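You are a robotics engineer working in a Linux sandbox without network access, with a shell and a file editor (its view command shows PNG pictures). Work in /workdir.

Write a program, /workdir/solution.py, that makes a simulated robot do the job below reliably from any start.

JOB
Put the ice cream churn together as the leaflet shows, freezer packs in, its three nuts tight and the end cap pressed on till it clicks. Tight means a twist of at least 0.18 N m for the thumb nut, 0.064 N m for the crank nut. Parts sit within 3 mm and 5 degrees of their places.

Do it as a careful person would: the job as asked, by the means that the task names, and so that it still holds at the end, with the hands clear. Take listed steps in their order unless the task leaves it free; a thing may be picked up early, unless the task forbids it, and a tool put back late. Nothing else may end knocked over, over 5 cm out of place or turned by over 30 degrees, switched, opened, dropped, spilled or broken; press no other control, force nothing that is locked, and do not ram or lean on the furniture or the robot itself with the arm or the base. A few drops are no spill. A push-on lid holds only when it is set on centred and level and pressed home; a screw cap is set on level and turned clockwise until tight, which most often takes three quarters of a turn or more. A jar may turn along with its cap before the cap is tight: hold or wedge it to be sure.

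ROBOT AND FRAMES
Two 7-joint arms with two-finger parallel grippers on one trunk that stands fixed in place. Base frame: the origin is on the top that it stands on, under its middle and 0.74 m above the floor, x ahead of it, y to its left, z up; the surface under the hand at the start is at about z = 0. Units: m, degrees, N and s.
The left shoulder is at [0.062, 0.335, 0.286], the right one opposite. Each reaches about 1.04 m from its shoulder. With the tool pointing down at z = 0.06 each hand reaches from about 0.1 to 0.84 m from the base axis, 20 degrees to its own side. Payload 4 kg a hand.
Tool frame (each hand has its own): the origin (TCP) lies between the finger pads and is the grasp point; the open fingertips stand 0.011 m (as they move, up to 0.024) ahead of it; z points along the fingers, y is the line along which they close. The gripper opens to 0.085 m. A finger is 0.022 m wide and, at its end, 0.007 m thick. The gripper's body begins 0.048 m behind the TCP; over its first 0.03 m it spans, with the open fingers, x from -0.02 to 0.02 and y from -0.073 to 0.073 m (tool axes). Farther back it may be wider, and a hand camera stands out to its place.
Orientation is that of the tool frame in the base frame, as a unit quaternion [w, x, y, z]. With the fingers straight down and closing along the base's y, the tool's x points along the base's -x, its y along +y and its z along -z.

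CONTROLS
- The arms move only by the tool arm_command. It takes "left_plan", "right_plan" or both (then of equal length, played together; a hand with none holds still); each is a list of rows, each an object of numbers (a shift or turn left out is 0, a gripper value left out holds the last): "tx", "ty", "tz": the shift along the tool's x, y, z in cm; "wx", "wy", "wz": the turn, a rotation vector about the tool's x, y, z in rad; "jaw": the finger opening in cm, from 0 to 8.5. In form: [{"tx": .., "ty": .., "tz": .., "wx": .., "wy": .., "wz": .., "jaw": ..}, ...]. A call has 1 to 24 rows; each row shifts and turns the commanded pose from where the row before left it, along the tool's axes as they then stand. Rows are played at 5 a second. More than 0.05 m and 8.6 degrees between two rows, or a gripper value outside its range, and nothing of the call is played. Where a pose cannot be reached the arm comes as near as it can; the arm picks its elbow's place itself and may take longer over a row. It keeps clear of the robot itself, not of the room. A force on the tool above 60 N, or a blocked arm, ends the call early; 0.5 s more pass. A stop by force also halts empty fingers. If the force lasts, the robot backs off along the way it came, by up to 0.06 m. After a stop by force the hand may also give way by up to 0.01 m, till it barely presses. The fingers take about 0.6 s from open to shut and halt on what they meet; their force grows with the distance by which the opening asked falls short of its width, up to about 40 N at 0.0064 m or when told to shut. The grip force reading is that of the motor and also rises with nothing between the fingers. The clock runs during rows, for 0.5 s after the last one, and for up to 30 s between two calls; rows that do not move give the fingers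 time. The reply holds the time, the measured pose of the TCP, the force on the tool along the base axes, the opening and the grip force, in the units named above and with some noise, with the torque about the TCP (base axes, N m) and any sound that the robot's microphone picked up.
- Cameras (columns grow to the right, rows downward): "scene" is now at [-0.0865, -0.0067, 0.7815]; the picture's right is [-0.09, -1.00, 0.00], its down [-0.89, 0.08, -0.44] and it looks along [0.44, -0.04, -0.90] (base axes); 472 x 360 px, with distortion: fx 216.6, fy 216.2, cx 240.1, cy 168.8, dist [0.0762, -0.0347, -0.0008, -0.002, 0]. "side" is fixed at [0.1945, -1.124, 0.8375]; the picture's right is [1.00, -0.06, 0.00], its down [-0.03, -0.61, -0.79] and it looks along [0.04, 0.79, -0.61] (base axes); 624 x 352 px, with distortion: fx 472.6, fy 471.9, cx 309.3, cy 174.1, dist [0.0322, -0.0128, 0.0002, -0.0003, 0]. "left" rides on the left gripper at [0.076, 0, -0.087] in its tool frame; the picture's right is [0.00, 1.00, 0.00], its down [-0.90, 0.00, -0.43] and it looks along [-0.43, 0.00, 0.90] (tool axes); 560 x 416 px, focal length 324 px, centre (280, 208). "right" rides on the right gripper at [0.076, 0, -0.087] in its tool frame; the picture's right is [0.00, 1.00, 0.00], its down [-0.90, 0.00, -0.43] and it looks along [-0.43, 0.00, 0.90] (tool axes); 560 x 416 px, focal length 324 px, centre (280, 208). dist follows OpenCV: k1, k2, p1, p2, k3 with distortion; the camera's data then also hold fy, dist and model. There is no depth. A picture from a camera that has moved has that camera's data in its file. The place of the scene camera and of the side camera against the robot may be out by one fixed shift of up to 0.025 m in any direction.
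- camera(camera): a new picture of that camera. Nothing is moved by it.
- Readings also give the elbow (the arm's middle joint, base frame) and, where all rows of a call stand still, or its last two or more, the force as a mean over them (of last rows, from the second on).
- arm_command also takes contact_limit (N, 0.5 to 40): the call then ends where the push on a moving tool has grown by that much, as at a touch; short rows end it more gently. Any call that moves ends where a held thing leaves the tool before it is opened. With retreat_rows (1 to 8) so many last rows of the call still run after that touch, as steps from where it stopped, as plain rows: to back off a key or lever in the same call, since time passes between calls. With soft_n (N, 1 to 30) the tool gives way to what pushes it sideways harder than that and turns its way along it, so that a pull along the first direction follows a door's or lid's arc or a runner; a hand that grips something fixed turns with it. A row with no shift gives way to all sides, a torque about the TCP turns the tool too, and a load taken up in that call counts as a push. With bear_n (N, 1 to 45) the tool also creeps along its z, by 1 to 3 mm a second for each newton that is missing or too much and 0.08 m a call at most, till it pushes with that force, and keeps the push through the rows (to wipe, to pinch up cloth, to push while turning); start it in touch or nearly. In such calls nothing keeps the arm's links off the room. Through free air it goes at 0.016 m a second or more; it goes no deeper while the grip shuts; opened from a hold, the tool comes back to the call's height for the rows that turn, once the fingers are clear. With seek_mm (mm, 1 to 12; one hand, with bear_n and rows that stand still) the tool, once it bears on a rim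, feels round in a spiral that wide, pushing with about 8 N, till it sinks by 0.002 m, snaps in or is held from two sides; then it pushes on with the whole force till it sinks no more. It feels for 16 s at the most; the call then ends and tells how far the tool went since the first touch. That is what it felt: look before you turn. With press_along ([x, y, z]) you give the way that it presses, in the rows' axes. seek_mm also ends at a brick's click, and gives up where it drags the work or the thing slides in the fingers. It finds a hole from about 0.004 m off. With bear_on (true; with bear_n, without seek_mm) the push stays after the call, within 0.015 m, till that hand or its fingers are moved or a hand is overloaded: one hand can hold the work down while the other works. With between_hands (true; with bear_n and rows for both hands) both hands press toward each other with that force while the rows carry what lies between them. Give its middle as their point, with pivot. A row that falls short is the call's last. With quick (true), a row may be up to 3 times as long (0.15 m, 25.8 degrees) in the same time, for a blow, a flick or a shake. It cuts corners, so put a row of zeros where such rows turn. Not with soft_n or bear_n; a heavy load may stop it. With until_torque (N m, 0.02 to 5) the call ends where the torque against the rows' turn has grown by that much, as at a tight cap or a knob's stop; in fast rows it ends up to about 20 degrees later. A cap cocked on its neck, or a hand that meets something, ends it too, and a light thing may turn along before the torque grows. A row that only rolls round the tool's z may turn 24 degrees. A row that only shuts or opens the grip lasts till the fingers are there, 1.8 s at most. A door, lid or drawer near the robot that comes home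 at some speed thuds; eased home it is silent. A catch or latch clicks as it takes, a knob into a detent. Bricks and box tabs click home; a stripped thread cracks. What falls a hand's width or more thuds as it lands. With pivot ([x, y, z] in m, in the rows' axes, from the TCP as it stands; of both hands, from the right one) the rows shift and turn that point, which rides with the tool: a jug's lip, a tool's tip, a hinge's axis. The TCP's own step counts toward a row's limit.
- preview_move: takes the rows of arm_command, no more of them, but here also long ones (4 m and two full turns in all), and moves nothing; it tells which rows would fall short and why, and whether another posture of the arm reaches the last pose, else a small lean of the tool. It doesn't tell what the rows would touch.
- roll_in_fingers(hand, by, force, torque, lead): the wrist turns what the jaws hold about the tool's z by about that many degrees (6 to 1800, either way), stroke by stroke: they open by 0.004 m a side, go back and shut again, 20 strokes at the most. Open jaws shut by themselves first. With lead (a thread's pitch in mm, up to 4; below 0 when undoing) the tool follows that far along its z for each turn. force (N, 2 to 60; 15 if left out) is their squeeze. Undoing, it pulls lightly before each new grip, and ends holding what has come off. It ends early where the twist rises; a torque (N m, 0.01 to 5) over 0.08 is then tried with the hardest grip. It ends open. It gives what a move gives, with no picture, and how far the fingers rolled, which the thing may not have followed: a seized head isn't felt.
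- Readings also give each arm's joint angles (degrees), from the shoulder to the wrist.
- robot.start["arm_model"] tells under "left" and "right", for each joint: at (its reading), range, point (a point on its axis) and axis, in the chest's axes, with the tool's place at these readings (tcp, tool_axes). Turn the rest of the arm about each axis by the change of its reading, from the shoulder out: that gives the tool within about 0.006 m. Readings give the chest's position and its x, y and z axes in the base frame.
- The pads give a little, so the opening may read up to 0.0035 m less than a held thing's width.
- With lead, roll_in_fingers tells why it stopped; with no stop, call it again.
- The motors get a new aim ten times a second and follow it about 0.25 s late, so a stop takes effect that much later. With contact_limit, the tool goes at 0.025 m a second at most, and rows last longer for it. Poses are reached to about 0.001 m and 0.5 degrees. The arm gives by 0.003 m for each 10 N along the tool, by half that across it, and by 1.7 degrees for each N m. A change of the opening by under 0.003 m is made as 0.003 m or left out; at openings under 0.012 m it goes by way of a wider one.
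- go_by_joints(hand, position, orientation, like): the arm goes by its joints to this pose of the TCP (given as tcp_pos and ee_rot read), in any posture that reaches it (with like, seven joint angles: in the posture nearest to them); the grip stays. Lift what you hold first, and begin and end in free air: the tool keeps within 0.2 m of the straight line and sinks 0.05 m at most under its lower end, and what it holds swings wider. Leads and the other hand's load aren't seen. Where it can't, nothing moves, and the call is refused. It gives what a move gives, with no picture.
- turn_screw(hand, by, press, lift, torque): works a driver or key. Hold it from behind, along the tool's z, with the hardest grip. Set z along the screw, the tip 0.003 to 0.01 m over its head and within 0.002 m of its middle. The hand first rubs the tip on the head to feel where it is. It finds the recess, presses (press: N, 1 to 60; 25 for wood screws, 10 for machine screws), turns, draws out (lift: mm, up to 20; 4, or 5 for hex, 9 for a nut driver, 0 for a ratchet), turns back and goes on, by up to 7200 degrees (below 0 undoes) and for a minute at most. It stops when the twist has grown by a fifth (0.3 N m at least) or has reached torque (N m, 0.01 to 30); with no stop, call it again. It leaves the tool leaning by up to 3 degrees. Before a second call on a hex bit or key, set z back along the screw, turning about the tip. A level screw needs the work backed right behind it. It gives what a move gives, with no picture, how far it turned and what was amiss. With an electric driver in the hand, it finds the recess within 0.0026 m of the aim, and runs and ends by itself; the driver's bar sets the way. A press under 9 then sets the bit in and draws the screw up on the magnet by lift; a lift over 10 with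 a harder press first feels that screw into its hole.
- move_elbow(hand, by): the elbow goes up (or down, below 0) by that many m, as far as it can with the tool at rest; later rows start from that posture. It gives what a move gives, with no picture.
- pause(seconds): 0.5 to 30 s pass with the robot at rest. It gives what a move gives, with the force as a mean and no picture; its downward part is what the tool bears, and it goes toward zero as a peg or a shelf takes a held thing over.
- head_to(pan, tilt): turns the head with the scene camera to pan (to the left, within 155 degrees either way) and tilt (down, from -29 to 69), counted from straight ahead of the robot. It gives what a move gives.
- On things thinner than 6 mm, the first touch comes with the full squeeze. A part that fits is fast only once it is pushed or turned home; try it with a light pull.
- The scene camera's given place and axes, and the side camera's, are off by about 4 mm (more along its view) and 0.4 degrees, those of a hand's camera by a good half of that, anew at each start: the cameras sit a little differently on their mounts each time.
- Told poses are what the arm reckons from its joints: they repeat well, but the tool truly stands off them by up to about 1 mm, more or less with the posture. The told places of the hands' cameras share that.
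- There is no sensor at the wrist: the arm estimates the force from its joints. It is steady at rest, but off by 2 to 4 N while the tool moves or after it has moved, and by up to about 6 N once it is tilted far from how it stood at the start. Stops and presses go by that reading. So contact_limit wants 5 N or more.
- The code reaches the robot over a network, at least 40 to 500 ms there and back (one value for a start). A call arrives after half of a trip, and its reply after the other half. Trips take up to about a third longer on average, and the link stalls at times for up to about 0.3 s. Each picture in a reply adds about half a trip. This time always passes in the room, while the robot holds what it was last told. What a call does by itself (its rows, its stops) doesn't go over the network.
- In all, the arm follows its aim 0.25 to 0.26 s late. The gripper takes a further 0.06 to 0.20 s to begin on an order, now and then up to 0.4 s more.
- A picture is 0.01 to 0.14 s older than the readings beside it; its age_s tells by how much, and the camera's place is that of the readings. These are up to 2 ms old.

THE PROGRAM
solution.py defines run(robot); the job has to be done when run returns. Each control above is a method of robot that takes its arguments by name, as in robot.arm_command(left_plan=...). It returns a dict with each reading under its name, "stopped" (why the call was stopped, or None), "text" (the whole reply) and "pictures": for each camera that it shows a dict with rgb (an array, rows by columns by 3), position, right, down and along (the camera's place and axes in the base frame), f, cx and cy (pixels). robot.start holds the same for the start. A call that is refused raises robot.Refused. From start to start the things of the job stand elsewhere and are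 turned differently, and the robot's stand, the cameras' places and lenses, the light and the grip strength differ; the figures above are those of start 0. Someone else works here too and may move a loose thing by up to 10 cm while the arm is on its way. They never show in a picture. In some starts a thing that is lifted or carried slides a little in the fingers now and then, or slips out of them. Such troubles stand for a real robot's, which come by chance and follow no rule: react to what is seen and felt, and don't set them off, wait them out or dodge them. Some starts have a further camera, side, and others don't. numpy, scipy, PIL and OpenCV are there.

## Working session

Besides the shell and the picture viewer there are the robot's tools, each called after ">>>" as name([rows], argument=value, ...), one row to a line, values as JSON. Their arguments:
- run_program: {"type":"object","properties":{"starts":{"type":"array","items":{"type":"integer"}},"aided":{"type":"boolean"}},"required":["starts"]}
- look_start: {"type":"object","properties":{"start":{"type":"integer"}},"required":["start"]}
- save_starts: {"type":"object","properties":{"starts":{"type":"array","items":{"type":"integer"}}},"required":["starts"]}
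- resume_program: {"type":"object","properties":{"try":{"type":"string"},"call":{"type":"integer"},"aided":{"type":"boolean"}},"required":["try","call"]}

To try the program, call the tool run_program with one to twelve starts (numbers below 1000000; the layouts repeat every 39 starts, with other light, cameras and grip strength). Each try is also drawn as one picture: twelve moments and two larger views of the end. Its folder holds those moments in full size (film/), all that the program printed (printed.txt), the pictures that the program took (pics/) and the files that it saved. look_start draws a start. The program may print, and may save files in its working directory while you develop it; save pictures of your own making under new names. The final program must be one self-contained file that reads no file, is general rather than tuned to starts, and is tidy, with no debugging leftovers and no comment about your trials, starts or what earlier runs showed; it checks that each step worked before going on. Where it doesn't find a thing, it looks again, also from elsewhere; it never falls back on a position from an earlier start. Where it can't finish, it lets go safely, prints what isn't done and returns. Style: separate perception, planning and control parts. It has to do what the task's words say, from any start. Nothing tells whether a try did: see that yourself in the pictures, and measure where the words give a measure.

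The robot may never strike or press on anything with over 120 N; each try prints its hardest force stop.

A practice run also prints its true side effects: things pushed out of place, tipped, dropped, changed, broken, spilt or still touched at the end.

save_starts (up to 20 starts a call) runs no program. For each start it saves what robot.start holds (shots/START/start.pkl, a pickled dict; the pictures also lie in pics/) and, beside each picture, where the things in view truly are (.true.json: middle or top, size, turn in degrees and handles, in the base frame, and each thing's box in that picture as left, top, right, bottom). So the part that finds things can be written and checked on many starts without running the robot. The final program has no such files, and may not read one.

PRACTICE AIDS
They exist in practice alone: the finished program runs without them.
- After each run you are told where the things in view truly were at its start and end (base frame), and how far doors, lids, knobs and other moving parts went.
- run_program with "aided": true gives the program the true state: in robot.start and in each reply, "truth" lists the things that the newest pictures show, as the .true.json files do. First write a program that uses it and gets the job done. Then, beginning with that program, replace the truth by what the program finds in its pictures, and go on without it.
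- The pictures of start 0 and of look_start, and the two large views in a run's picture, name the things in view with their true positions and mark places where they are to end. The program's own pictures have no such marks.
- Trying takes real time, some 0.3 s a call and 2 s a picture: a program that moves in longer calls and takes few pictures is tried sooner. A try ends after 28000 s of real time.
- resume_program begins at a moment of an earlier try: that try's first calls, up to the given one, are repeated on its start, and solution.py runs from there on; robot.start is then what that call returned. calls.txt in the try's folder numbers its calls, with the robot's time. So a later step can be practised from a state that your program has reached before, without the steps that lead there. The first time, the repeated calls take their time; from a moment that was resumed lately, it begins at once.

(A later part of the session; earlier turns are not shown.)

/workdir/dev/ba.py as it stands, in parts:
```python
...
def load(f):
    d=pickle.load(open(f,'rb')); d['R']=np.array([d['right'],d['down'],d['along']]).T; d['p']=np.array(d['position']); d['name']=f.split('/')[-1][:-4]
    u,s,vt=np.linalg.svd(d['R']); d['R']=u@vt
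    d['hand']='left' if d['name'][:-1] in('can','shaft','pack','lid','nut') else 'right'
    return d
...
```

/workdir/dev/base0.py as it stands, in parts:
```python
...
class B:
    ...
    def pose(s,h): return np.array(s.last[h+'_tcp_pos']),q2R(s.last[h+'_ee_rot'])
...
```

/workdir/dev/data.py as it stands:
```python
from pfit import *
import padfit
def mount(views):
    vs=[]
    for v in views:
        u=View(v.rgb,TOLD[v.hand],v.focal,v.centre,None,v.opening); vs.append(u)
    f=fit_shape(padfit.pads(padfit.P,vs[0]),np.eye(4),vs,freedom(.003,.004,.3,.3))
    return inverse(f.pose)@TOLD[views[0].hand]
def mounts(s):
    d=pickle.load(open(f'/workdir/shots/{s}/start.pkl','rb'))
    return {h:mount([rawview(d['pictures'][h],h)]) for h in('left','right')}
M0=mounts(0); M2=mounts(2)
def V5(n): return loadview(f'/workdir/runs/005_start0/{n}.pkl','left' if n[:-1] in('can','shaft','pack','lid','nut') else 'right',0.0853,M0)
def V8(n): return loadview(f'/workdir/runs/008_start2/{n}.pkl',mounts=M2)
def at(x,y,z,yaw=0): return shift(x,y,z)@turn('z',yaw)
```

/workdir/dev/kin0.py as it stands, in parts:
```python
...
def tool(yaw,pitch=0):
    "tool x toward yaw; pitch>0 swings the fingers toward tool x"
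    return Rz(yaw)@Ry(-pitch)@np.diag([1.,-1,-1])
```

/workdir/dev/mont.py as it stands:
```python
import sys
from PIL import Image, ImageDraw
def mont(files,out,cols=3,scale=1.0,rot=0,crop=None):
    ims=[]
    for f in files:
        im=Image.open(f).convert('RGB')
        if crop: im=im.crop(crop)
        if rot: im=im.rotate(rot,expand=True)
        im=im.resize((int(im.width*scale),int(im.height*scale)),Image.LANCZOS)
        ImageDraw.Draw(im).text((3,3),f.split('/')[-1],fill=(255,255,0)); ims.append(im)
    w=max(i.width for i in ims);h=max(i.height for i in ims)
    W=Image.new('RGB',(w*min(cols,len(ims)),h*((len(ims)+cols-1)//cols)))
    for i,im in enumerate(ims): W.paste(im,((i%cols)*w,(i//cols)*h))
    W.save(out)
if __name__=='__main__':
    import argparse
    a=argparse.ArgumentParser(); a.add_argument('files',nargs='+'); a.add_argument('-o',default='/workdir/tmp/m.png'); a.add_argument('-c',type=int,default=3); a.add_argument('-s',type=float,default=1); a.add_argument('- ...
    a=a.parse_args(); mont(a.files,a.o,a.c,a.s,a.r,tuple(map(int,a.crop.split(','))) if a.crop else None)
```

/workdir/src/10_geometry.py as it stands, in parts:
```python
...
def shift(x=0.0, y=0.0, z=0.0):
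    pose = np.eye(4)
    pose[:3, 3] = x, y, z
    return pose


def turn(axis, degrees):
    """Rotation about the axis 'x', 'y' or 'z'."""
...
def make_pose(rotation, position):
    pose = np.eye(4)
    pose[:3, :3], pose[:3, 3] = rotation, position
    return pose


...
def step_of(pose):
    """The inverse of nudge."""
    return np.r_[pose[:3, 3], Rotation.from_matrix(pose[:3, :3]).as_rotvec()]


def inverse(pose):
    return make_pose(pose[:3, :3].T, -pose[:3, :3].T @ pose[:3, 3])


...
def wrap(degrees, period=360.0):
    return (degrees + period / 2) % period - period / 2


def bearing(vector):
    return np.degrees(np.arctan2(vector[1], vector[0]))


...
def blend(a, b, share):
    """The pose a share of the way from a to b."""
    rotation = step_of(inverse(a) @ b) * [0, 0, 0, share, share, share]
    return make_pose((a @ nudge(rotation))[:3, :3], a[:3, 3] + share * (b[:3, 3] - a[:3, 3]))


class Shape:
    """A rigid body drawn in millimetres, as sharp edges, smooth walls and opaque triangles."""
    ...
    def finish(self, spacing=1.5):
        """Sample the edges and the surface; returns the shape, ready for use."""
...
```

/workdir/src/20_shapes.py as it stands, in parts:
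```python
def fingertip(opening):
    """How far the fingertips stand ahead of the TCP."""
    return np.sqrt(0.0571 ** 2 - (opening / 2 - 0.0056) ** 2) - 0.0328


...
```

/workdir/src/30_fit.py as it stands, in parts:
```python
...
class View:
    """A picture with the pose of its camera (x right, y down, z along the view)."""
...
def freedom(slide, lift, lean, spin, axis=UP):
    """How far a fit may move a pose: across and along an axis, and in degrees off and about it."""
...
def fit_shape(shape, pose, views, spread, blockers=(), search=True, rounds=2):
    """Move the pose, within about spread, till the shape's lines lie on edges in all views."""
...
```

View /workdir/tmp/m.png

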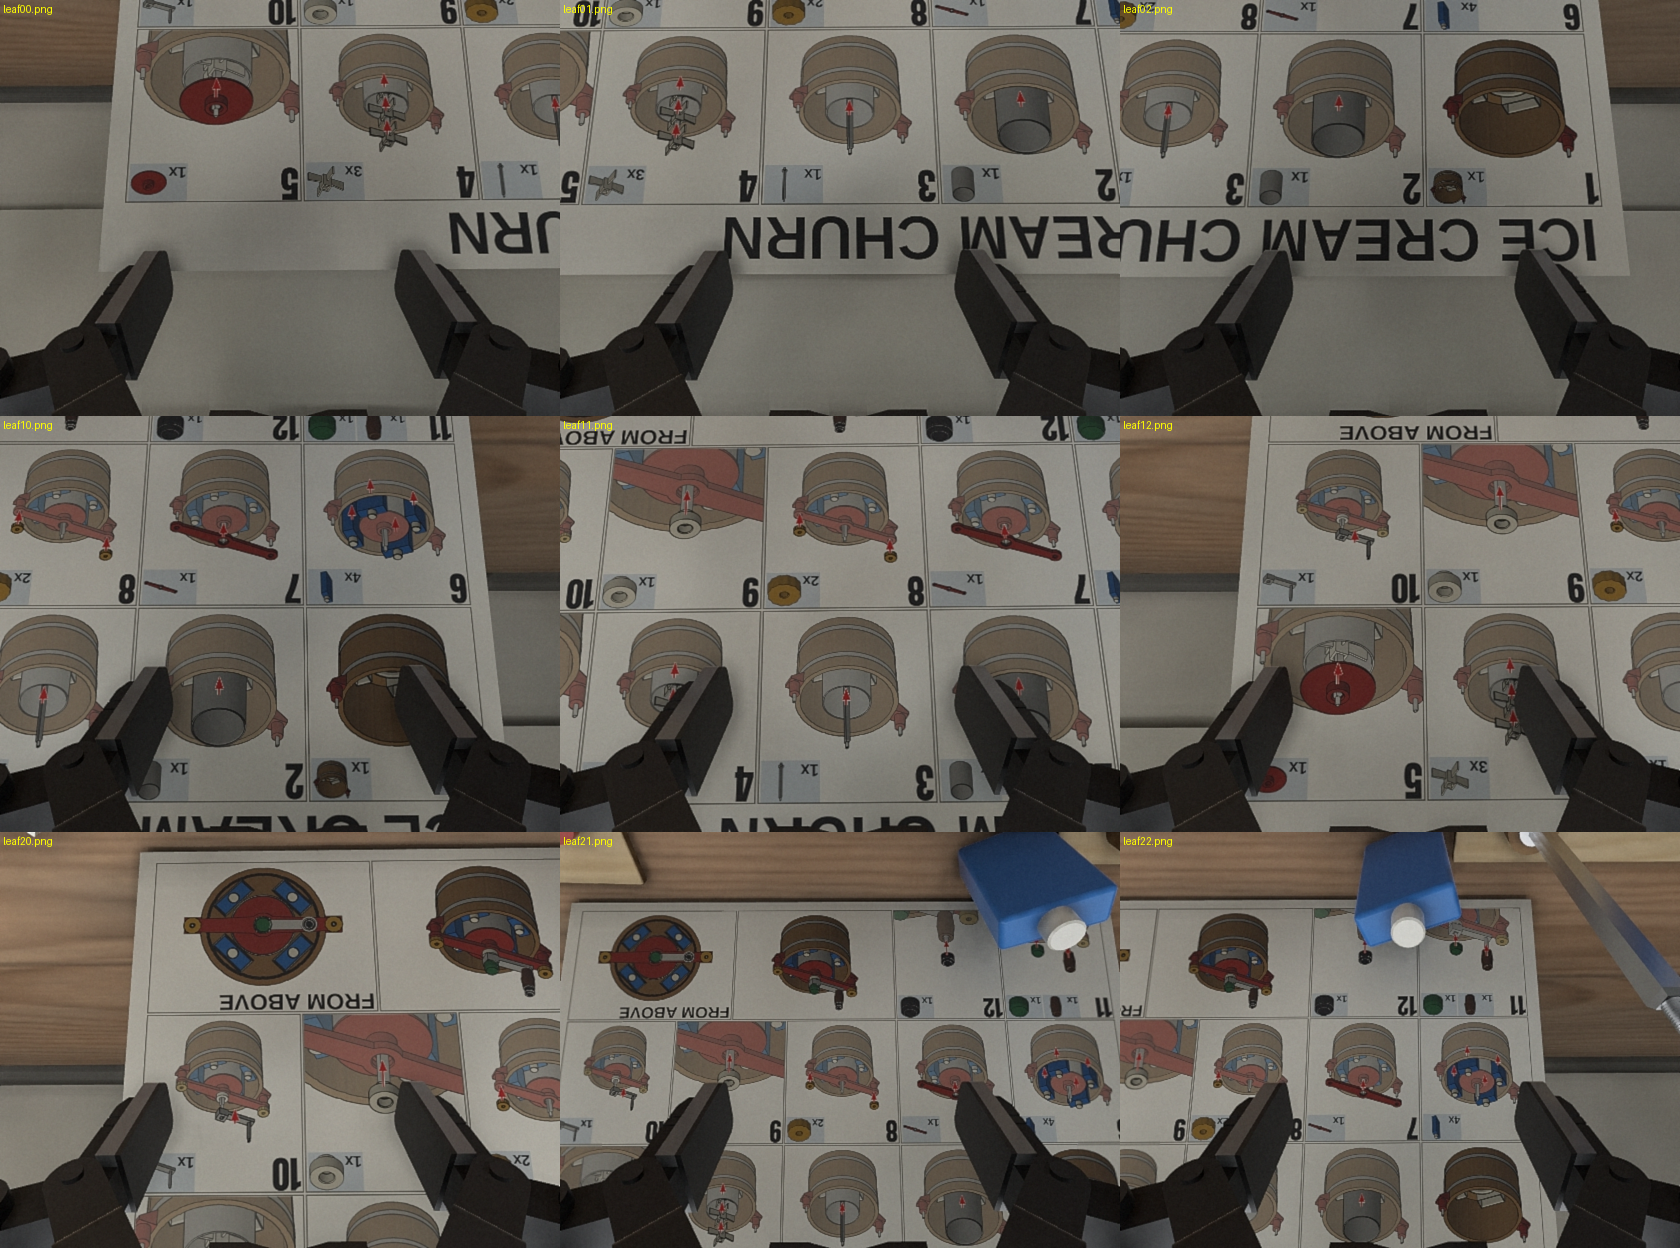

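View /workdir/tmp/m2.png

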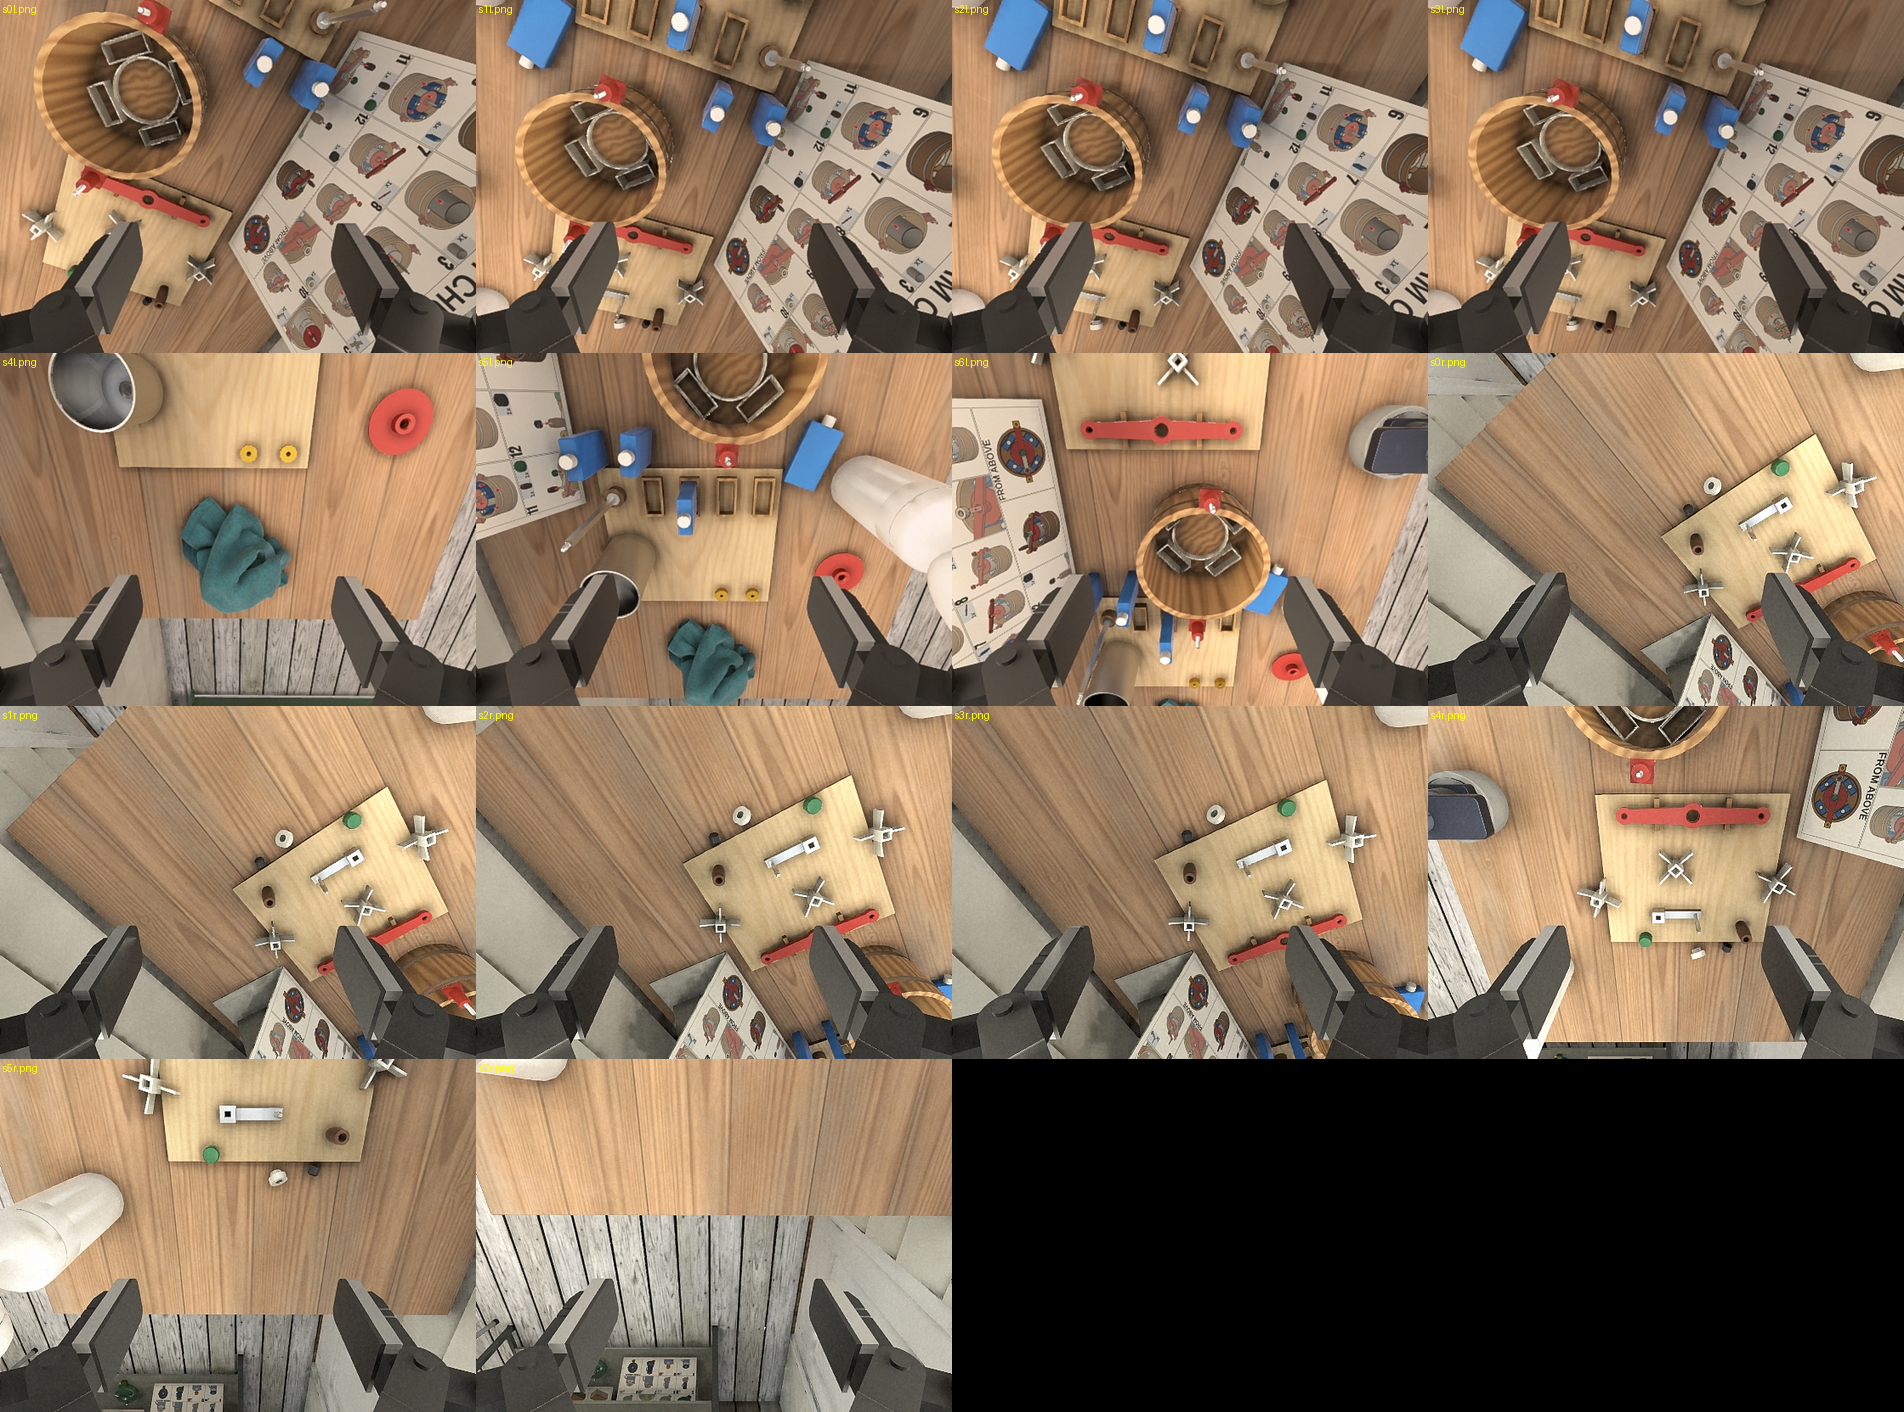

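```bash
cd /workdir; python - <<'E'
import pickle,numpy as np
np.set_printoptions(precision=4,suppress=True,linewidth=170)
for s in (0,7):
    d=pickle.load(open(f'shots/{s}/start.pkl','rb'))
    print(list(d.keys()))
    m=d['arm_model']['left']
    print({k:(np.array(v).round(4).tolist() if k!='note' and not isinstance(v,str) else v) for k,v in m.items()})
    print({k:v for k,v in d['pictures']['left'].items() if k!='rgb'})
for s in range(0,39,3):
    d=pickle.load(open(f'shots/{s}/start.pkl','rb'))
    print(s,d['left_tcp_pos'],d['right_tcp_pos'],d['chest position'],d['left_joint angles'],d['right_joint angles'])
E
cat runs/008_start2/calls.txt | head -12; cat runs/008_start2/printed.txt | head
```

```text
['stopped', 'text', 'time', 'left_tcp_pos', 'left_ee_rot', 'left_wrist_force', 'left_torque', 'left_width', 'left_finger_force', 'left_joint angles', 'left_elbow', 'right_tcp_pos', 'right_ee_rot', 'right_wrist_force', 'right_torque', 'right_width', 'right_finger_force', 'right_joint angles', 'right_elbow', 'chest position', 'chest axes', 'head pan, tilt', 'pictures', 'arm_model']
1 8.0 s go_by_joints
2 16.2 s go_by_joints
3 20.7 s go_by_joints
4 22.4 s arm_command
5 24.3 s arm_command
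6 24.5 s camera
7 26.4 s arm_command
8 28.3 s arm_command
9 28.5 s camera
10 31.0 s arm_command
11 34.4 s arm_command
12 34.6 s cameraTraceback (most recent call last):
  File "<stdin>", line 7, in <module>
numpy._core._exceptions._UFuncOutputCastingError: Cannot cast ufunc 'multiply' output from dtype('float64') to dtype('bool') with casting rule 'same_kind'
```

```bash
cd /workdir; python - <<'E'
import pickle,numpy as np
np.set_printoptions(precision=4,suppress=True,linewidth=170)
for s in (0,):
    d=pickle.load(open(f'shots/{s}/start.pkl','rb'))
    m=d['arm_model']['left']
    print(m)
    print({k:v for k,v in d['pictures']['left'].items() if k!='rgb'})
for s in range(0,39,4):
    d=pickle.load(open(f'shots/{s}/start.pkl','rb'))
    print(s,d['left_tcp_pos'],d['right_tcp_pos'],d['chest position'],d['left_joint angles'],d['right_joint angles'])
E

```

```text
{'at': [23.67, 13.12, -20.94, 79.06, 4.67, 88.62, 135.84], 'range': [[-175.0, 175.0], [-126.0, 126.0], [-175.0, 175.0], [2.0, 145.0], [-175.0, 175.0], [-117.0, 117.0], [-175.0, 175.0]], 'point': [[0.06, 0.33, -0.1283], [0.0622, 0.3349, 0.0], [0.1085, 0.3216, 0.2049], [0.1478, 0.2978, 0.4103], [0.2927, 0.148, 0.406], [0.3685, 0.074, 0.4035], [0.3685, 0.0738, 0.236]], 'axis': [[0.0, 0.0, -1.0], [0.4015, 0.9159, 0.0], [0.2079, -0.0912, 0.9739], [0.6938, 0.7156, -0.0811], [0.7165, -0.6972, -0.0233], [0.6974, 0.7167, 0.0003], [0.0007, -0.0003, -1.0]], 'slides': [False, False, False, False, False, False, False], 'tcp': [0.3686, 0.0738, 0.094], 'tool_axes': [[-1.0, 0.001, -0.0007], [0.001, 1.0, -0.0003], [0.0007, -0.0003, -1.0]]}
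{'position': array([0.2935, 0.0754, 0.4668]), 'right': array([0.0014, 1.    , 0.0012]), 'down': array([ 0.9022, -0.0018,  0.4313]), 'along': array([ 0.4313,  0.0005, -0.9022]), 'f': 324.5, 'cx': 280.0, 'cy': 208.0, 'age_s': 0.11}
0 [0.3683, 0.0739, 0.3798] [0.4848, -0.2454, 0.3118] [0.0002, 0.0001, 0.2858] [23.7, 13.1, -20.9, 79.1, 4.7, 88.6, 135.8] [-28.1, 29.5, -63.9, 83.4, 26.5, 83.3, 144.2]
4 [0.5402, 0.0546, 0.3214] [0.4214, -0.3438, 0.3345] [0.0001, 0.0001, 0.2857] [20.1, 36.5, -21.2, 54.7, 12.3, 90.9, 142.7] [117.2, -38.0, 77.5, 95.3, 37.0, 93.3, 139.6]
8 [0.3669, 0.0822, 0.3769] [0.4624, -0.2856, 0.3079] [0.0001, 0.0001, 0.286] [22.4, 12.3, -21.1, 80.6, 4.4, 87.9, 136.8] [-41.1, 32.0, -77.5, 89.0, 31.6, 84.2, 142.3]
12 [0.4003, 0.5012, 0.3017] [0.3728, 0.0503, 0.2579] [-0.0, 0.0001, 0.286] [14.3, 13.6, 52.1, 96.7, -11.2, 75.0, -140.2] [50.6, 27.1, 0.4, 80.0, -0.2, 72.8, 129.8]
16 [0.3401, 0.5267, 0.3843] [0.3704, 0.0644, 0.3078] [-0.0, -0.0001, 0.2858] [-16.4, 3.5, 20.5, 88.9, -1.2, 87.9, -143.1] [52.9, 26.8, 2.2, 71.2, -1.0, 81.9, 129.2]
20 [0.4329, 0.1545, 0.3283] [0.4804, -0.2531, 0.2936] [-0.0, 0.0001, 0.2858] [-15.1, 24.1, -60.3, 84.7, 20.9, 83.3, 134.5] [-32.1, 32.9, -70.6, 87.0, 31.2, 82.2, 140.3]
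24 [0.4824, 0.5112, 0.3412] [0.3728, 0.0523, 0.3419] [0.0, 0.0, 0.2858] [-0.5, 21.9, 35.3, 76.0, -12.6, 85.8, -145.3] [50.9, 25.2, 0.5, 67.5, -0.2, 87.2, 129.6]
28 [0.4504, 0.0934, 0.2848] [0.4568, -0.2934, 0.3447] [-0.0001, 0.0002, 0.2856] [10.3, 24.6, -31.7, 83.2, 13.1, 75.8, 137.2] [-42.6, 28.4, -76.6, 84.5, 27.6, 88.6, 147.2]
32 [0.4598, 0.0182, 0.3663] [0.3993, -0.3695, 0.3486] [-0.0001, -0.0, 0.2858] [30.0, 28.3, -14.9, 59.2, 7.0, 93.3, 137.2] [108.7, -35.9, 73.8, 96.1, 34.4, 94.3, 144.5]
36 [0.3678, 0.0787, 0.3257] [0.4677, -0.2769, 0.3313] [0.0002, 0.0001, 0.2859] [32.0, 12.6, -8.9, 88.8, 2.0, 78.7, 138.8] [-39.4, 33.8, -81.0, 84.3, 33.4, 89.7, 140.0]
```

```bash
cd /workdir; cat > src/50_kinematics.py <<'E'


# ======================================================================================
# Planning: postures of the arms
# ======================================================================================

def pointing(heading, pitch=0.0):
    """Tool axes with the camera side toward heading; pitch swings the fingers to that side."""
    return turn("z", heading) @ turn("y", -pitch) @ turn("x", 180)


class Kinematics:
    """An arm whose seven joints turn about z, y, z, y, z, y and z of the link before them."""

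    AXES = "zyzyzyz"
    MARGIN = np.array([6, 6, 6, 4, 6, 4, 10])

    def __init__(self, model, chest):
        points = np.r_[np.array(model["point"])[1::2], [model["tcp"]]] + chest
        self.shoulder = points[0]
        self.lengths = np.linalg.norm(np.diff(points, axis=0), axis=1)
        self.low, self.high = np.array(model["range"]).T + [self.MARGIN, -self.MARGIN]
        frame, self.signs = np.eye(4), []
        for name, axis, angle in zip(self.AXES, model["axis"], model["at"]):
            self.signs.append(np.sign(frame[:3, "xyz".index(name)] @ axis))
            frame = frame @ turn(name, self.signs[-1] * angle)
        self.flange = inverse(frame) @ make_pose(np.array(model["tool_axes"]).T, 0)

    def forward(self, joints):
        """The elbow, the wrist and the tool's pose."""
        frame, points = shift(*self.shoulder), []
        for index, (name, angle) in enumerate(zip(self.AXES, joints * np.array(self.signs))):
            frame = frame @ turn(name, angle)
            if name == "y":
                frame = frame @ shift(z=self.lengths[index // 2])
                points.append(frame[:3, 3])
        return points[0], points[1], frame @ self.flange

    def solve(self, tool):
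        """Joint angles for a pose of the tool with the elbow up, or None if it is out of reach."""
        upper, fore, hand = self.lengths
        reach = tool[:3, 3] - hand * tool[:3, 2] - self.shoulder
        distance = np.linalg.norm(reach)
        if not 0.25 < distance < upper + fore - 0.02 or np.hypot(*reach[:2]) < 0.07:
            return None
        bend = np.arccos((distance ** 2 - upper ** 2 - fore ** 2) / (2 * upper * fore))
        lean = np.arccos(reach[2] / distance) - np.arctan2(fore * np.sin(bend),
                                                           upper + fore * np.cos(bend))
        swivel, lean, bend = bearing(reach), np.degrees(lean), np.degrees(bend)
        wrist = inverse(turn("z", swivel) @ turn("y", lean + bend)) @ tool @ self.flange.T
        twist = wrap(bearing(wrist[:2, 2]), 180)
        wrist = turn("z", -twist) @ wrist
        nod = bearing(wrist[[2, 0], 2])
        roll = bearing((turn("y", -nod) @ wrist)[:2, 0])
        joints = np.array([swivel, lean, 0, bend, twist, nod, roll]) * self.signs
        fits = (joints > self.low).all() and (joints < self.high).all()
        return joints if fits and abs(swivel) < 130 else None
E
cat > dev/t1.py <<'E'
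from lib import *
d=pickle.load(open('/workdir/shots/4/start.pkl','rb'))
for h in('left','right'):
    K=Kinematics(d['arm_model'][h],d['chest position']); print(K.signs,K.lengths,K.shoulder)
    print(K.forward(np.array(d[h+'_joint angles'])), d[h+'_elbow'],d[h+'_tcp_pos'])
    for p,y,t in(((.4,.3,.05),0,0),((.4,0,.2),90,30),((.3,-.1,.4),-50,20),((.3,.1,.05),100,-45)):
        T=shift(*p)@pointing(y,t); t0=time.time(); q=K.solve(T); dt=time.time()-t0
        print(q,dt, None if q is None else abs(K.forward(q)[2]-T).max())
E
cd dev; python t1.py
```

```text
[np.float64(-1.0), np.float64(1.0), np.float64(1.0), np.float64(1.0), np.float64(1.0), np.float64(1.0), np.float64(1.0)] [0.4209 0.3144 0.3095] [0.0619 0.3351 0.2857]
(array([0.297 , 0.2491, 0.624 ]), array([0.5472, 0.0587, 0.6278]), array([[-1.    , -0.0004, -0.0045,  0.5459],
       [-0.0004,  1.    ,  0.0007,  0.0589],
       [ 0.0045,  0.0007, -1.    ,  0.3183],
       [ 0.    ,  0.    ,  0.    ,  1.    ]])) [0.295, 0.2501, 0.6258] [0.5402, 0.0546, 0.3214]
[  5.927   30.6358   0.     125.8479   0.0126  23.5265  -5.9461] 0.00017070770263671875 5.170204547155777e-05
[  55.3862   45.7063    0.       65.0754   16.5412   94.4373 -147.8213] 7.772445678710938e-05 4.47783071619301e-05
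[ 64.3416  10.7394   0.      80.7815   5.2054  69.1446 -15.3754] 6.29425048828125e-05 5.823147827162256e-05
None 5.7220458984375e-06 None
[np.float64(1.0), np.float64(1.0), np.float64(-1.0), np.float64(1.0), np.float64(-1.0), np.float64(1.0), np.float64(-1.0)] [0.4209 0.3144 0.3095] [ 0.0649 -0.3274  0.2857]
(array([ 0.1834, -0.5579,  0.6174]), array([ 0.4226, -0.3548,  0.6362]), array([[-1.    ,  0.0013,  0.0013,  0.4231],
       [ 0.0013,  1.    ,  0.0019, -0.3542],
       [-0.0013,  0.0019, -1.    ,  0.3267],
       [ 0.    ,  0.    ,  0.    ,  1.    ]])) [0.185, -0.5509, 0.6209] [0.4214, -0.3438, 0.3345]
[ 61.8929  72.4653  -0.      27.2411  -0.0109  80.294  -61.8892] 7.176399230957031e-05 5.2264359047260456e-05
[ 27.2584  20.204   -0.     112.3576 -42.6075  41.0279  94.0129] 6.365776062011719e-05 4.526499383611382e-05
[  61.563     5.0031   -0.       87.58     18.6067   94.7659 -111.202 ] 5.91278076171875e-05 5.400728143602207e-05
[ 72.9564  71.0443  -0.      48.1931  19.1724 101.7927  23.9108] 5.984306335449219e-05 4.0817218545152745e-05
```

```bash
cd /workdir; cat > src/35_mount.py <<'E'


def pad_lines(opening):
    """The edges of the two finger pads as a hand's own camera sees them, in the tool frame."""
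    tip, half, rounding = fingertip(opening) / MM, 11.0, 4.5
    root = tip - 37.45
    corner = [(half - rounding * (1 - np.cos(t)), tip - rounding * (1 - np.sin(t)))
              for t in np.linspace(0, np.pi / 2, 4)]
    outline = [(-half, root), (half, root), *corner, *[(-x, z) for x, z in corner[::-1]]]
    shape = Shape().box((0.1, 0.1), 0, 0.1)
    shape.edges = []
    for side in (1, -1):
        face, rubber, back = side * (opening / 2 / MM + np.array([0, 1.5, 6.68]))
        lines = [((x0, face, z0), (x1, face, z1))
                 for (x0, z0), (x1, z1) in zip(outline, outline[1:] + outline[:1])]
        lines += [((half, y, root), (half, y, tip - rounding)) for y in (rubber, back)]
        lines += [((x, rubber, z), (x, back, z)) for x, z in ((half, root), (10.1, tip - 1.9))]
        shape.edges += list(np.array(lines) * MM)
    return shape.finish(0.7)


def camera_pose(picture):
    axes = np.array([picture["right"], picture["down"], picture["along"]]).T
    return make_pose(Rotation.from_matrix(axes).as_matrix(), picture["position"])


class HandCamera:
    """A camera on a hand, whose true place on its mount is found from the open finger pads."""

    def __init__(self, picture, tool, opening):
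        self.told = self.mount = inverse(tool) @ camera_pose(picture)
        view = self.view(picture, opening)
        view.camera, view.tool = self.told, None
        pads = pad_lines(opening)
        pads.middle, pads.radius = self.told[:3, 3], 0.03
        fit = fit_shape(pads, np.eye(4), [view], freedom(3 * MM, 4 * MM, 0.3, 0.3))
        self.mount = inverse(fit.pose) @ self.told

    def view(self, picture, opening):
        tool = camera_pose(picture) @ inverse(self.told)
        return View(np.ascontiguousarray(picture["rgb"]), tool @ self.mount, picture["f"],
                    (picture["cx"] - 0.5, picture["cy"] - 0.5), tool, opening)
E
cat > src/70_arm.py <<'E'


# ======================================================================================
# Control: moves of one arm
# ======================================================================================

class Trouble(Exception):
    """A step did not go as planned."""


def rows_between(start, target, pace):
    """Even steps from one pose to another, as a list of poses."""
    angle = np.degrees(np.linalg.norm(step_of(inverse(start) @ target)[3:]))
    count = int(max(gap(start, target) / pace, angle / 8)) + 1
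    return [blend(start, target, (index + 1) / count) for index in range(count)]


def row_of(start, target):
    step = step_of(inverse(start) @ target) * [100, 100, 100, 1, 1, 1]
    return dict(zip(("tx", "ty", "tz", "wx", "wy", "wz"), step.tolist()))


class Arm:
    """An arm with its hand and its camera."""

    def __init__(self, robot, side):
        self.robot, self.side, self.readings = robot, side, robot.start
        self.kinematics = Kinematics(robot.start["arm_model"][side], robot.start["chest position"])
        self.camera = HandCamera(robot.start["pictures"][side], self.pose, self.opening)

    @property
    def pose(self):
        w, x, y, z = self.readings[self.side + "_ee_rot"]
        return make_pose(Rotation.from_quat([x, y, z, w]).as_matrix(),
                         self.readings[self.side + "_tcp_pos"])

    @property
    def joints(self):
        return np.array(self.readings[self.side + "_joint angles"])

    @property
    def opening(self):
        return self.readings[self.side + "_width"]

    def look(self):
        picture = self.robot.camera(camera=self.side)["pictures"][self.side]
        return self.camera.view(picture, self.opening)

    def play(self, rows, **options):
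        """Play rows of any number; returns why they were stopped, or None."""
        for first in range(0, len(rows), 24):
            plan = {self.side + "_plan": rows[first:first + 24]}
            self.readings = self.robot.arm_command(**plan, **options)
            if self.readings["stopped"]:
                break
        return self.readings["stopped"]

    def glide(self, *targets, pace=0.045, jaw=None, **options):
        """Move on straight lines through the poses, easing into the last."""
        poses = [self.pose]
        for target in targets:
            poses += rows_between(poses[-1], target, pace)
        if gap(*poses[-2:]) > 0.012:
            poses[-1:] = [blend(*poses[-2:], share) for share in (0.6, 0.9, 1)]
        rows = [row_of(a, b) for a, b in zip(poses, poses[1:])]
        if jaw is not None:
            rows[0]["jaw"] = jaw * 100
        return self.play(rows, **options)

    def set_jaw(self, opening):
        return self.play([{"jaw": opening * 100}])

    def swing_to(self, target, joints):
        """Move by the joints to a pose of the tool."""
        x, y, z, w = Rotation.from_matrix(target[:3, :3]).as_quat().tolist()
        self.readings = self.robot.go_by_joints(hand=self.side, position=target[:3, 3].tolist(),
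                                                orientation=[w, x, y, z], like=joints.tolist())
        return self.readings["stopped"]
E
cat > dev/s1.py <<'E'

import pickle
def dump(arm,name):
    v=arm.look(); pickle.dump(dict(v.__dict__,side=arm.side),open(name+'.pkl','wb')); return v
def run(robot):
    arms={h:Arm(robot,h) for h in('left','right')}
    log=open('log.txt','w')
    stations=[(0.22,0.09,15),(0.46,0.10,20),(0.46,0.36,20),(0.29,0.36,5),(0.40,0.62,20),(0.13,0.62,15)]
    def go(a,x,y,z,pitch,sg):
        head=bearing(np.array([x,y])-a.kinematics.shoulder[:2])
        R=pointing(head,pitch); T=shift(*(np.array([x,y,z])-R[:3,:3]@a.camera.mount[:3,3]))@R
        q=a.kinematics.solve(T); q0=a.joints; t0=a.readings['time']
        if q is None: print('noik',x,y,file=log); return
        try: a.swing_to(T,q)
        except robot.Refused as e: print('refused',x,y,e,file=log); return
        print(a.side,x,y,round(a.readings['time']-t0,1),(q-q0).round(),(a.joints-q).round(),round(gap(a.pose,T),4),a.readings['stopped'],file=log,flush=True)
    go(arms['right'],0.25,-0.7,0.48,0,-1)
    for h,sg in(('left',1),('right',-1)):
        a=arms[h]
        for i,(x,y,p) in enumerate(stations if sg>0 else stations[::-1]):
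            go(a,x,sg*y,0.46,p,sg); dump(a,f'v{h[0]}{i}')
E
cat > build.sh <<'E'
#!/bin/bash
cd /workdir; cat src/*.py "$@" > solution.py
E
chmod +x build.sh; ./build.sh dev/s1.py; cat > dev/t2.py <<'E'
from lib import *
import data
for s in (0,2,5):
    d=pickle.load(open(f'/workdir/shots/{s}/start.pkl','rb'))
    class R: start=d
    for h in('left','right'):
        a=Arm(R,h); print((step_of(inverse(data.mounts(s)[h])@a.camera.mount)*1000).round(2))
E
cd dev; python t2.py
```

```text
[ 0.03 -0.11  0.03 -1.03 -0.08  0.49]
[-0.01 -0.    0.   -0.01  0.24  0.29]
[ 0.05 -0.05  0.17 -0.67 -0.22  0.42]
[ 0.03 -0.02  0.16 -0.44 -0.14  0.18]
[ 0.03  0.06  0.28  0.18 -0.21  0.23]
[ 0.05  0.04  0.27  0.14 -0.35  0.22]/workdir/src/30_fit.py:169: RuntimeWarning: divide by zero encountered in scalar divide
  wide = int(np.clip(2.5 * travel * views[0].focal / nearest, 4, 24))
```

>>> run_program(starts=[4,29])

```text
start 4: the program ran to its end; ended at 50 s after 25 calls; force stops 0; side effects: none; picture: runs/009_start4/film.png
truly, at the start (base frame, m): churn tub middle [0.288, -0.046, 0.084], turned -94.0 degrees; cream can middle [0.403, 0.312, 0.067], turned -80.0 degrees; dasher shaft middle [0.452, 0.138, 0.101], turned -90.0 degrees; paddle middle [0.207, -0.317, 0.022], turned -71.0 degrees; paddle middle [0.335, -0.328, 0.022], turned -43.0 degrees; paddle middle [0.435, -0.325, 0.022], turned -43.0 degrees; can lid middle [0.058, 0.17, 0.011], turned -119.0 degrees; freezer pack middle [0.21, 0.137, 0.063], turned -90.0 degrees; freezer pack middle [0.27, 0.137, 0.063], turned -90.0 degrees; freezer pack middle [0.309, 0.224, 0.063], turned 110.0 degrees; freezer pack middle [0.458, 0.023, 0.011], turned -124.0 degrees; bridge middle [0.332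, -0.233, 0.022], turned 2.0 degrees; bushing middle [0.222, -0.407, 0.017], turned -88.0 degrees; crank middle [0.379, -0.44, 0.04], turned 82.0 degrees; crank grip middle [0.431, -0.434, 0.031], turned -47.0 degrees; thumb nut middle [0.214, 0.337, 0.015], turned -90.0 degrees
truly, at the end (base frame, m): churn tub middle [0.288, -0.046, 0.084], turned -94.0 degrees; cream can middle [0.403, 0.312, 0.067], turned -80.0 degrees; dasher shaft middle [0.452, 0.138, 0.101], turned -90.0 degrees; paddle middle [0.207, -0.317, 0.022], turned -71.0 degrees; paddle middle [0.335, -0.328, 0.022], turned -43.0 degrees; paddle middle [0.435, -0.325, 0.022], turned -43.0 degrees; can lid middle [0.058, 0.17, 0.011], turned -119.0 degrees; freezer pack middle [0.21, 0.137, 0.063], turned -90.0 degrees; freezer pack middle [0.27, 0.137, 0.063], turned -90.0 degrees; freezer pack middle [0.309, 0.224, 0.063], turned 110.0 degrees; freezer pack middle [0.458, 0.023, 0.011], turned -124.0 degrees; bridge middle [0.332, -0.233, 0.022], turned 2.0 degrees; bushing middle [0.222, -0.407, 0.017], turned -88.0 degrees; crank middle [0.379, -0.44, 0.04], turned 82.0 degrees; crank grip middle [0.431, -0.434, 0.031], turned -47.0 degrees; thumb nut middle [0.214, 0.337, 0.015], turned -90.0 degrees
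solution.py:422: RuntimeWarning: divide by zero encountered in scalar divide
  wide = int(np.clip(2.5 * travel * views[0].focal / nearest, 4, 24))

start 29: the program ran to its end; ended at 55 s after 25 calls; force stops 0; side effects: none; picture: runs/009_start29/film.png
truly, at the start (base frame, m): churn tub middle [0.253, -0.06, 0.084], turned -4.0 degrees; cream can middle [0.383, 0.317, 0.067], turned 20.0 degrees; dasher shaft middle [0.471, 0.163, 0.101], turned -88.0 degrees; paddle middle [0.327, -0.444, 0.022], turned -4.0 degrees; paddle middle [0.34, -0.31, 0.022], turned -45.0 degrees; paddle middle [0.44, -0.31, 0.022], turned -45.0 degrees; can lid middle [0.247, 0.261, 0.019], turned -135.0 degrees; freezer pack middle [0.229, 0.154, 0.063], turned -88.0 degrees; freezer pack middle [0.289, 0.156, 0.063], turned -88.0 degrees; freezer pack middle [0.349, 0.158, 0.063], turned -88.0 degrees; freezer pack middle [0.45, 0.064, 0.055], turned -116.0 degrees; bridge middle [0.34, -0.215, 0.022], turned 0.0 degrees; bushing middle [0.192, -0.205, 0.017], turned -77.0 degrees; crank middle [0.511, -0.503, 0.01], turned 37.0 degrees; crank grip middle [0.177, -0.46, 0.023], turned 165.0 degrees; thumb nut middle [0.226, 0.354, 0.015], turned -88.0 degrees
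truly, at the end (base frame, m): churn tub middle [0.253, -0.06, 0.084], turned -4.0 degrees; cream can middle [0.383, 0.317, 0.067], turned 20.0 degrees; dasher shaft middle [0.471, 0.163, 0.101], turned -88.0 degrees; paddle middle [0.327, -0.444, 0.022], turned -4.0 degrees; paddle middle [0.34, -0.31, 0.022], turned -45.0 degrees; paddle middle [0.44, -0.31, 0.022], turned -45.0 degrees; can lid middle [0.247, 0.261, 0.019], turned -135.0 degrees; freezer pack middle [0.229, 0.154, 0.063], turned -88.0 degrees; freezer pack middle [0.289, 0.156, 0.063], turned -88.0 degrees; freezer pack middle [0.349, 0.158, 0.063], turned -88.0 degrees; freezer pack middle [0.45, 0.064, 0.055], turned -116.0 degrees; bridge middle [0.34, -0.215, 0.022], turned 0.0 degrees; bushing middle [0.192, -0.205, 0.017], turned -77.0 degrees; crank middle [0.511, -0.503, 0.01], turned 37.0 degrees; crank grip middle [0.177, -0.46, 0.023], turned 165.0 degrees; thumb nut middle [0.226, 0.354, 0.015], turned -88.0 degrees
solution.py:422: RuntimeWarning: divide by zero encountered in scalar divide
  wide = int(np.clip(2.5 * travel * views[0].focal / nearest, 4, 24))
```

```bash
cd /workdir; cat runs/009_start4/log.txt runs/009_start29/log.txt; ls runs/009_start4/pics | head -3; python dev/mont.py runs/009_start4/pics/*_left.png runs/009_start4/pics/*_right.png -c 4 -s 0.85 -o tmp/m.png
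```

```text
right 0.25 -0.7 8.8 [-181.   41.  -78.   -7.  -37.   -4. -140.] [ 5. -0.  4.  0. -0.  0. -0.] 0.0005 None
left 0.22 0.09 16.8 [  36.  -58.   21.   61.  -12.  -20. -142.] [-3. -1. -1.  0. -1.  0.  3.] 0.0006 None
left 0.46 0.1 2.8 [-23.  23.   1. -15.   1. -13.  -3.] [ 2. -0.  3.  0. -1.  0.  2.] 0.0008 None
left 0.46 0.36 3.0 [-36.  -9.  -3.   8.   1.   1.  -2.] [-0.  0.  1. -0. -1. -0.  1.] 0.0006 None
left 0.29 0.36 2.8 [ -3. -18.  -1.   5.   1.  28.  -1.] [ 1.  0.  2. -0.  1. -0.  0.] 0.0007 None
left 0.4 0.62 3.1 [-35.  23.  -2. -10.  -1. -28.  -1.] [ 3.  1.  4. -1. -0.  0.  1.] 0.0009 None
left 0.13 0.62 3.0 [-40. -20.  -4.  13.   0.  12.  -1.] [ 3.  1.  2. -0.  1. -0. -1.] 0.0005 None
right 0.13 -0.62 25.5 [-19. -23.  -4.  27.   0. -19.   0.] [ 3. -0.  1.  0.  1.  0. -2.] 0.0004 None
right 0.4 -0.62 3.1 [ 34.  19.  -1. -12.  -1. -12.   2.] [-3.  0. -4. -0.  1. -0. -1.] 0.0005 None
right 0.29 -0.36 3.0 [ 36. -25.   4.  11.  -1.  29.   1.] [ 0.  1. -1. -0.  0. -0. -1.] 0.0005 None
right 0.46 -0.36 2.9 [  4.  17.   1.  -4.  -0. -28.   1.] [-2.  1. -2. -1.  0. -0. -0.] 0.0003 None
right 0.46 -0.1 3.2 [36.  7.  2. -7. -0. -1.  0.] [-13.   1. -13.  -1.   0.  -0.   0.] 0.0008 None
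right 0.22 -0.09 3.2 [ 40. -24.  13.  15.  -0.  13.   0.] [-2.  1. -0. -0. -1. -0.  2.] 0.0004 None
right 0.25 -0.7 8.4 [ -31.  -24.   63.    1.  -24.    8. -148.] [-0.  0.  1. -0.  0. -0.  1.] 0.0005 None
left 0.22 0.09 16.6 [  69.  -42.   50.   24.  -16.   -5. -140.] [-3. -1. -1.  0. -1.  1.  2.] 0.0004 None
left 0.46 0.1 3.1 [-23.  23.   1. -15.   1. -13.  -2.] [ 2. -0.  3.  0. -1.  0.  2.] 0.0004 None
left 0.46 0.36 3.4 [-36.  -8.  -3.   8.   1.   0.  -2.] [ 1. -0.  2.  0. -1.  0.  2.] 0.0008 None
left 0.29 0.36 3.4 [ -3. -17.  -2.   5.   1.  27.  -2.] [ 0. -0.  2.  0.  0.  0.  1.] 0.0004 None
left 0.4 0.62 3.7 [-34.  24.  -2. -10.  -0. -28.  -1.] [ 3.  1.  4. -1. -0.  0.  2.] 0.0007 None
left 0.13 0.62 3.4 [-39. -20.  -4.  13.   0.  12.  -2.] [ 3.  1.  2. -0.  1. -0. -0.] 0.0006 None
right 0.13 -0.62 28.5 [-13. -25.  -1.  28.   0. -19.  -1.] [ 3.  0.  3. -0.  1. -0. -0.] 0.0002 None
right 0.4 -0.62 3.5 [ 33.  19.  -3. -12.  -1. -12.   1.] [-5.  0. -4. -0. -0. -0.  1.] 0.0008 None
right 0.29 -0.36 3.5 [ 39. -23.   4.  11.   0.  28.  -1.] [ 0. -0.  1.  0.  0.  0.  1.] 0.0005 None
right 0.46 -0.36 3.3 [  2.  17.  -1.  -5.  -0. -27.  -1.] [-1. -0.  0. -0. -0.  0.  1.] 0.0004 None
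right 0.46 -0.1 3.6 [35.  9. -0. -8.  0. -1. -1.] [-9. -0. -9.  1.  0. -0.  0.] 0.0008 None
right 0.22 -0.09 3.5 [ 35. -22.   9.  15.  -0.  12.  -0.] [-2. -1. -1.  0. -1.  0.  1.] 0.0005 None
000_left.json
000_left.png
000_right.json
```

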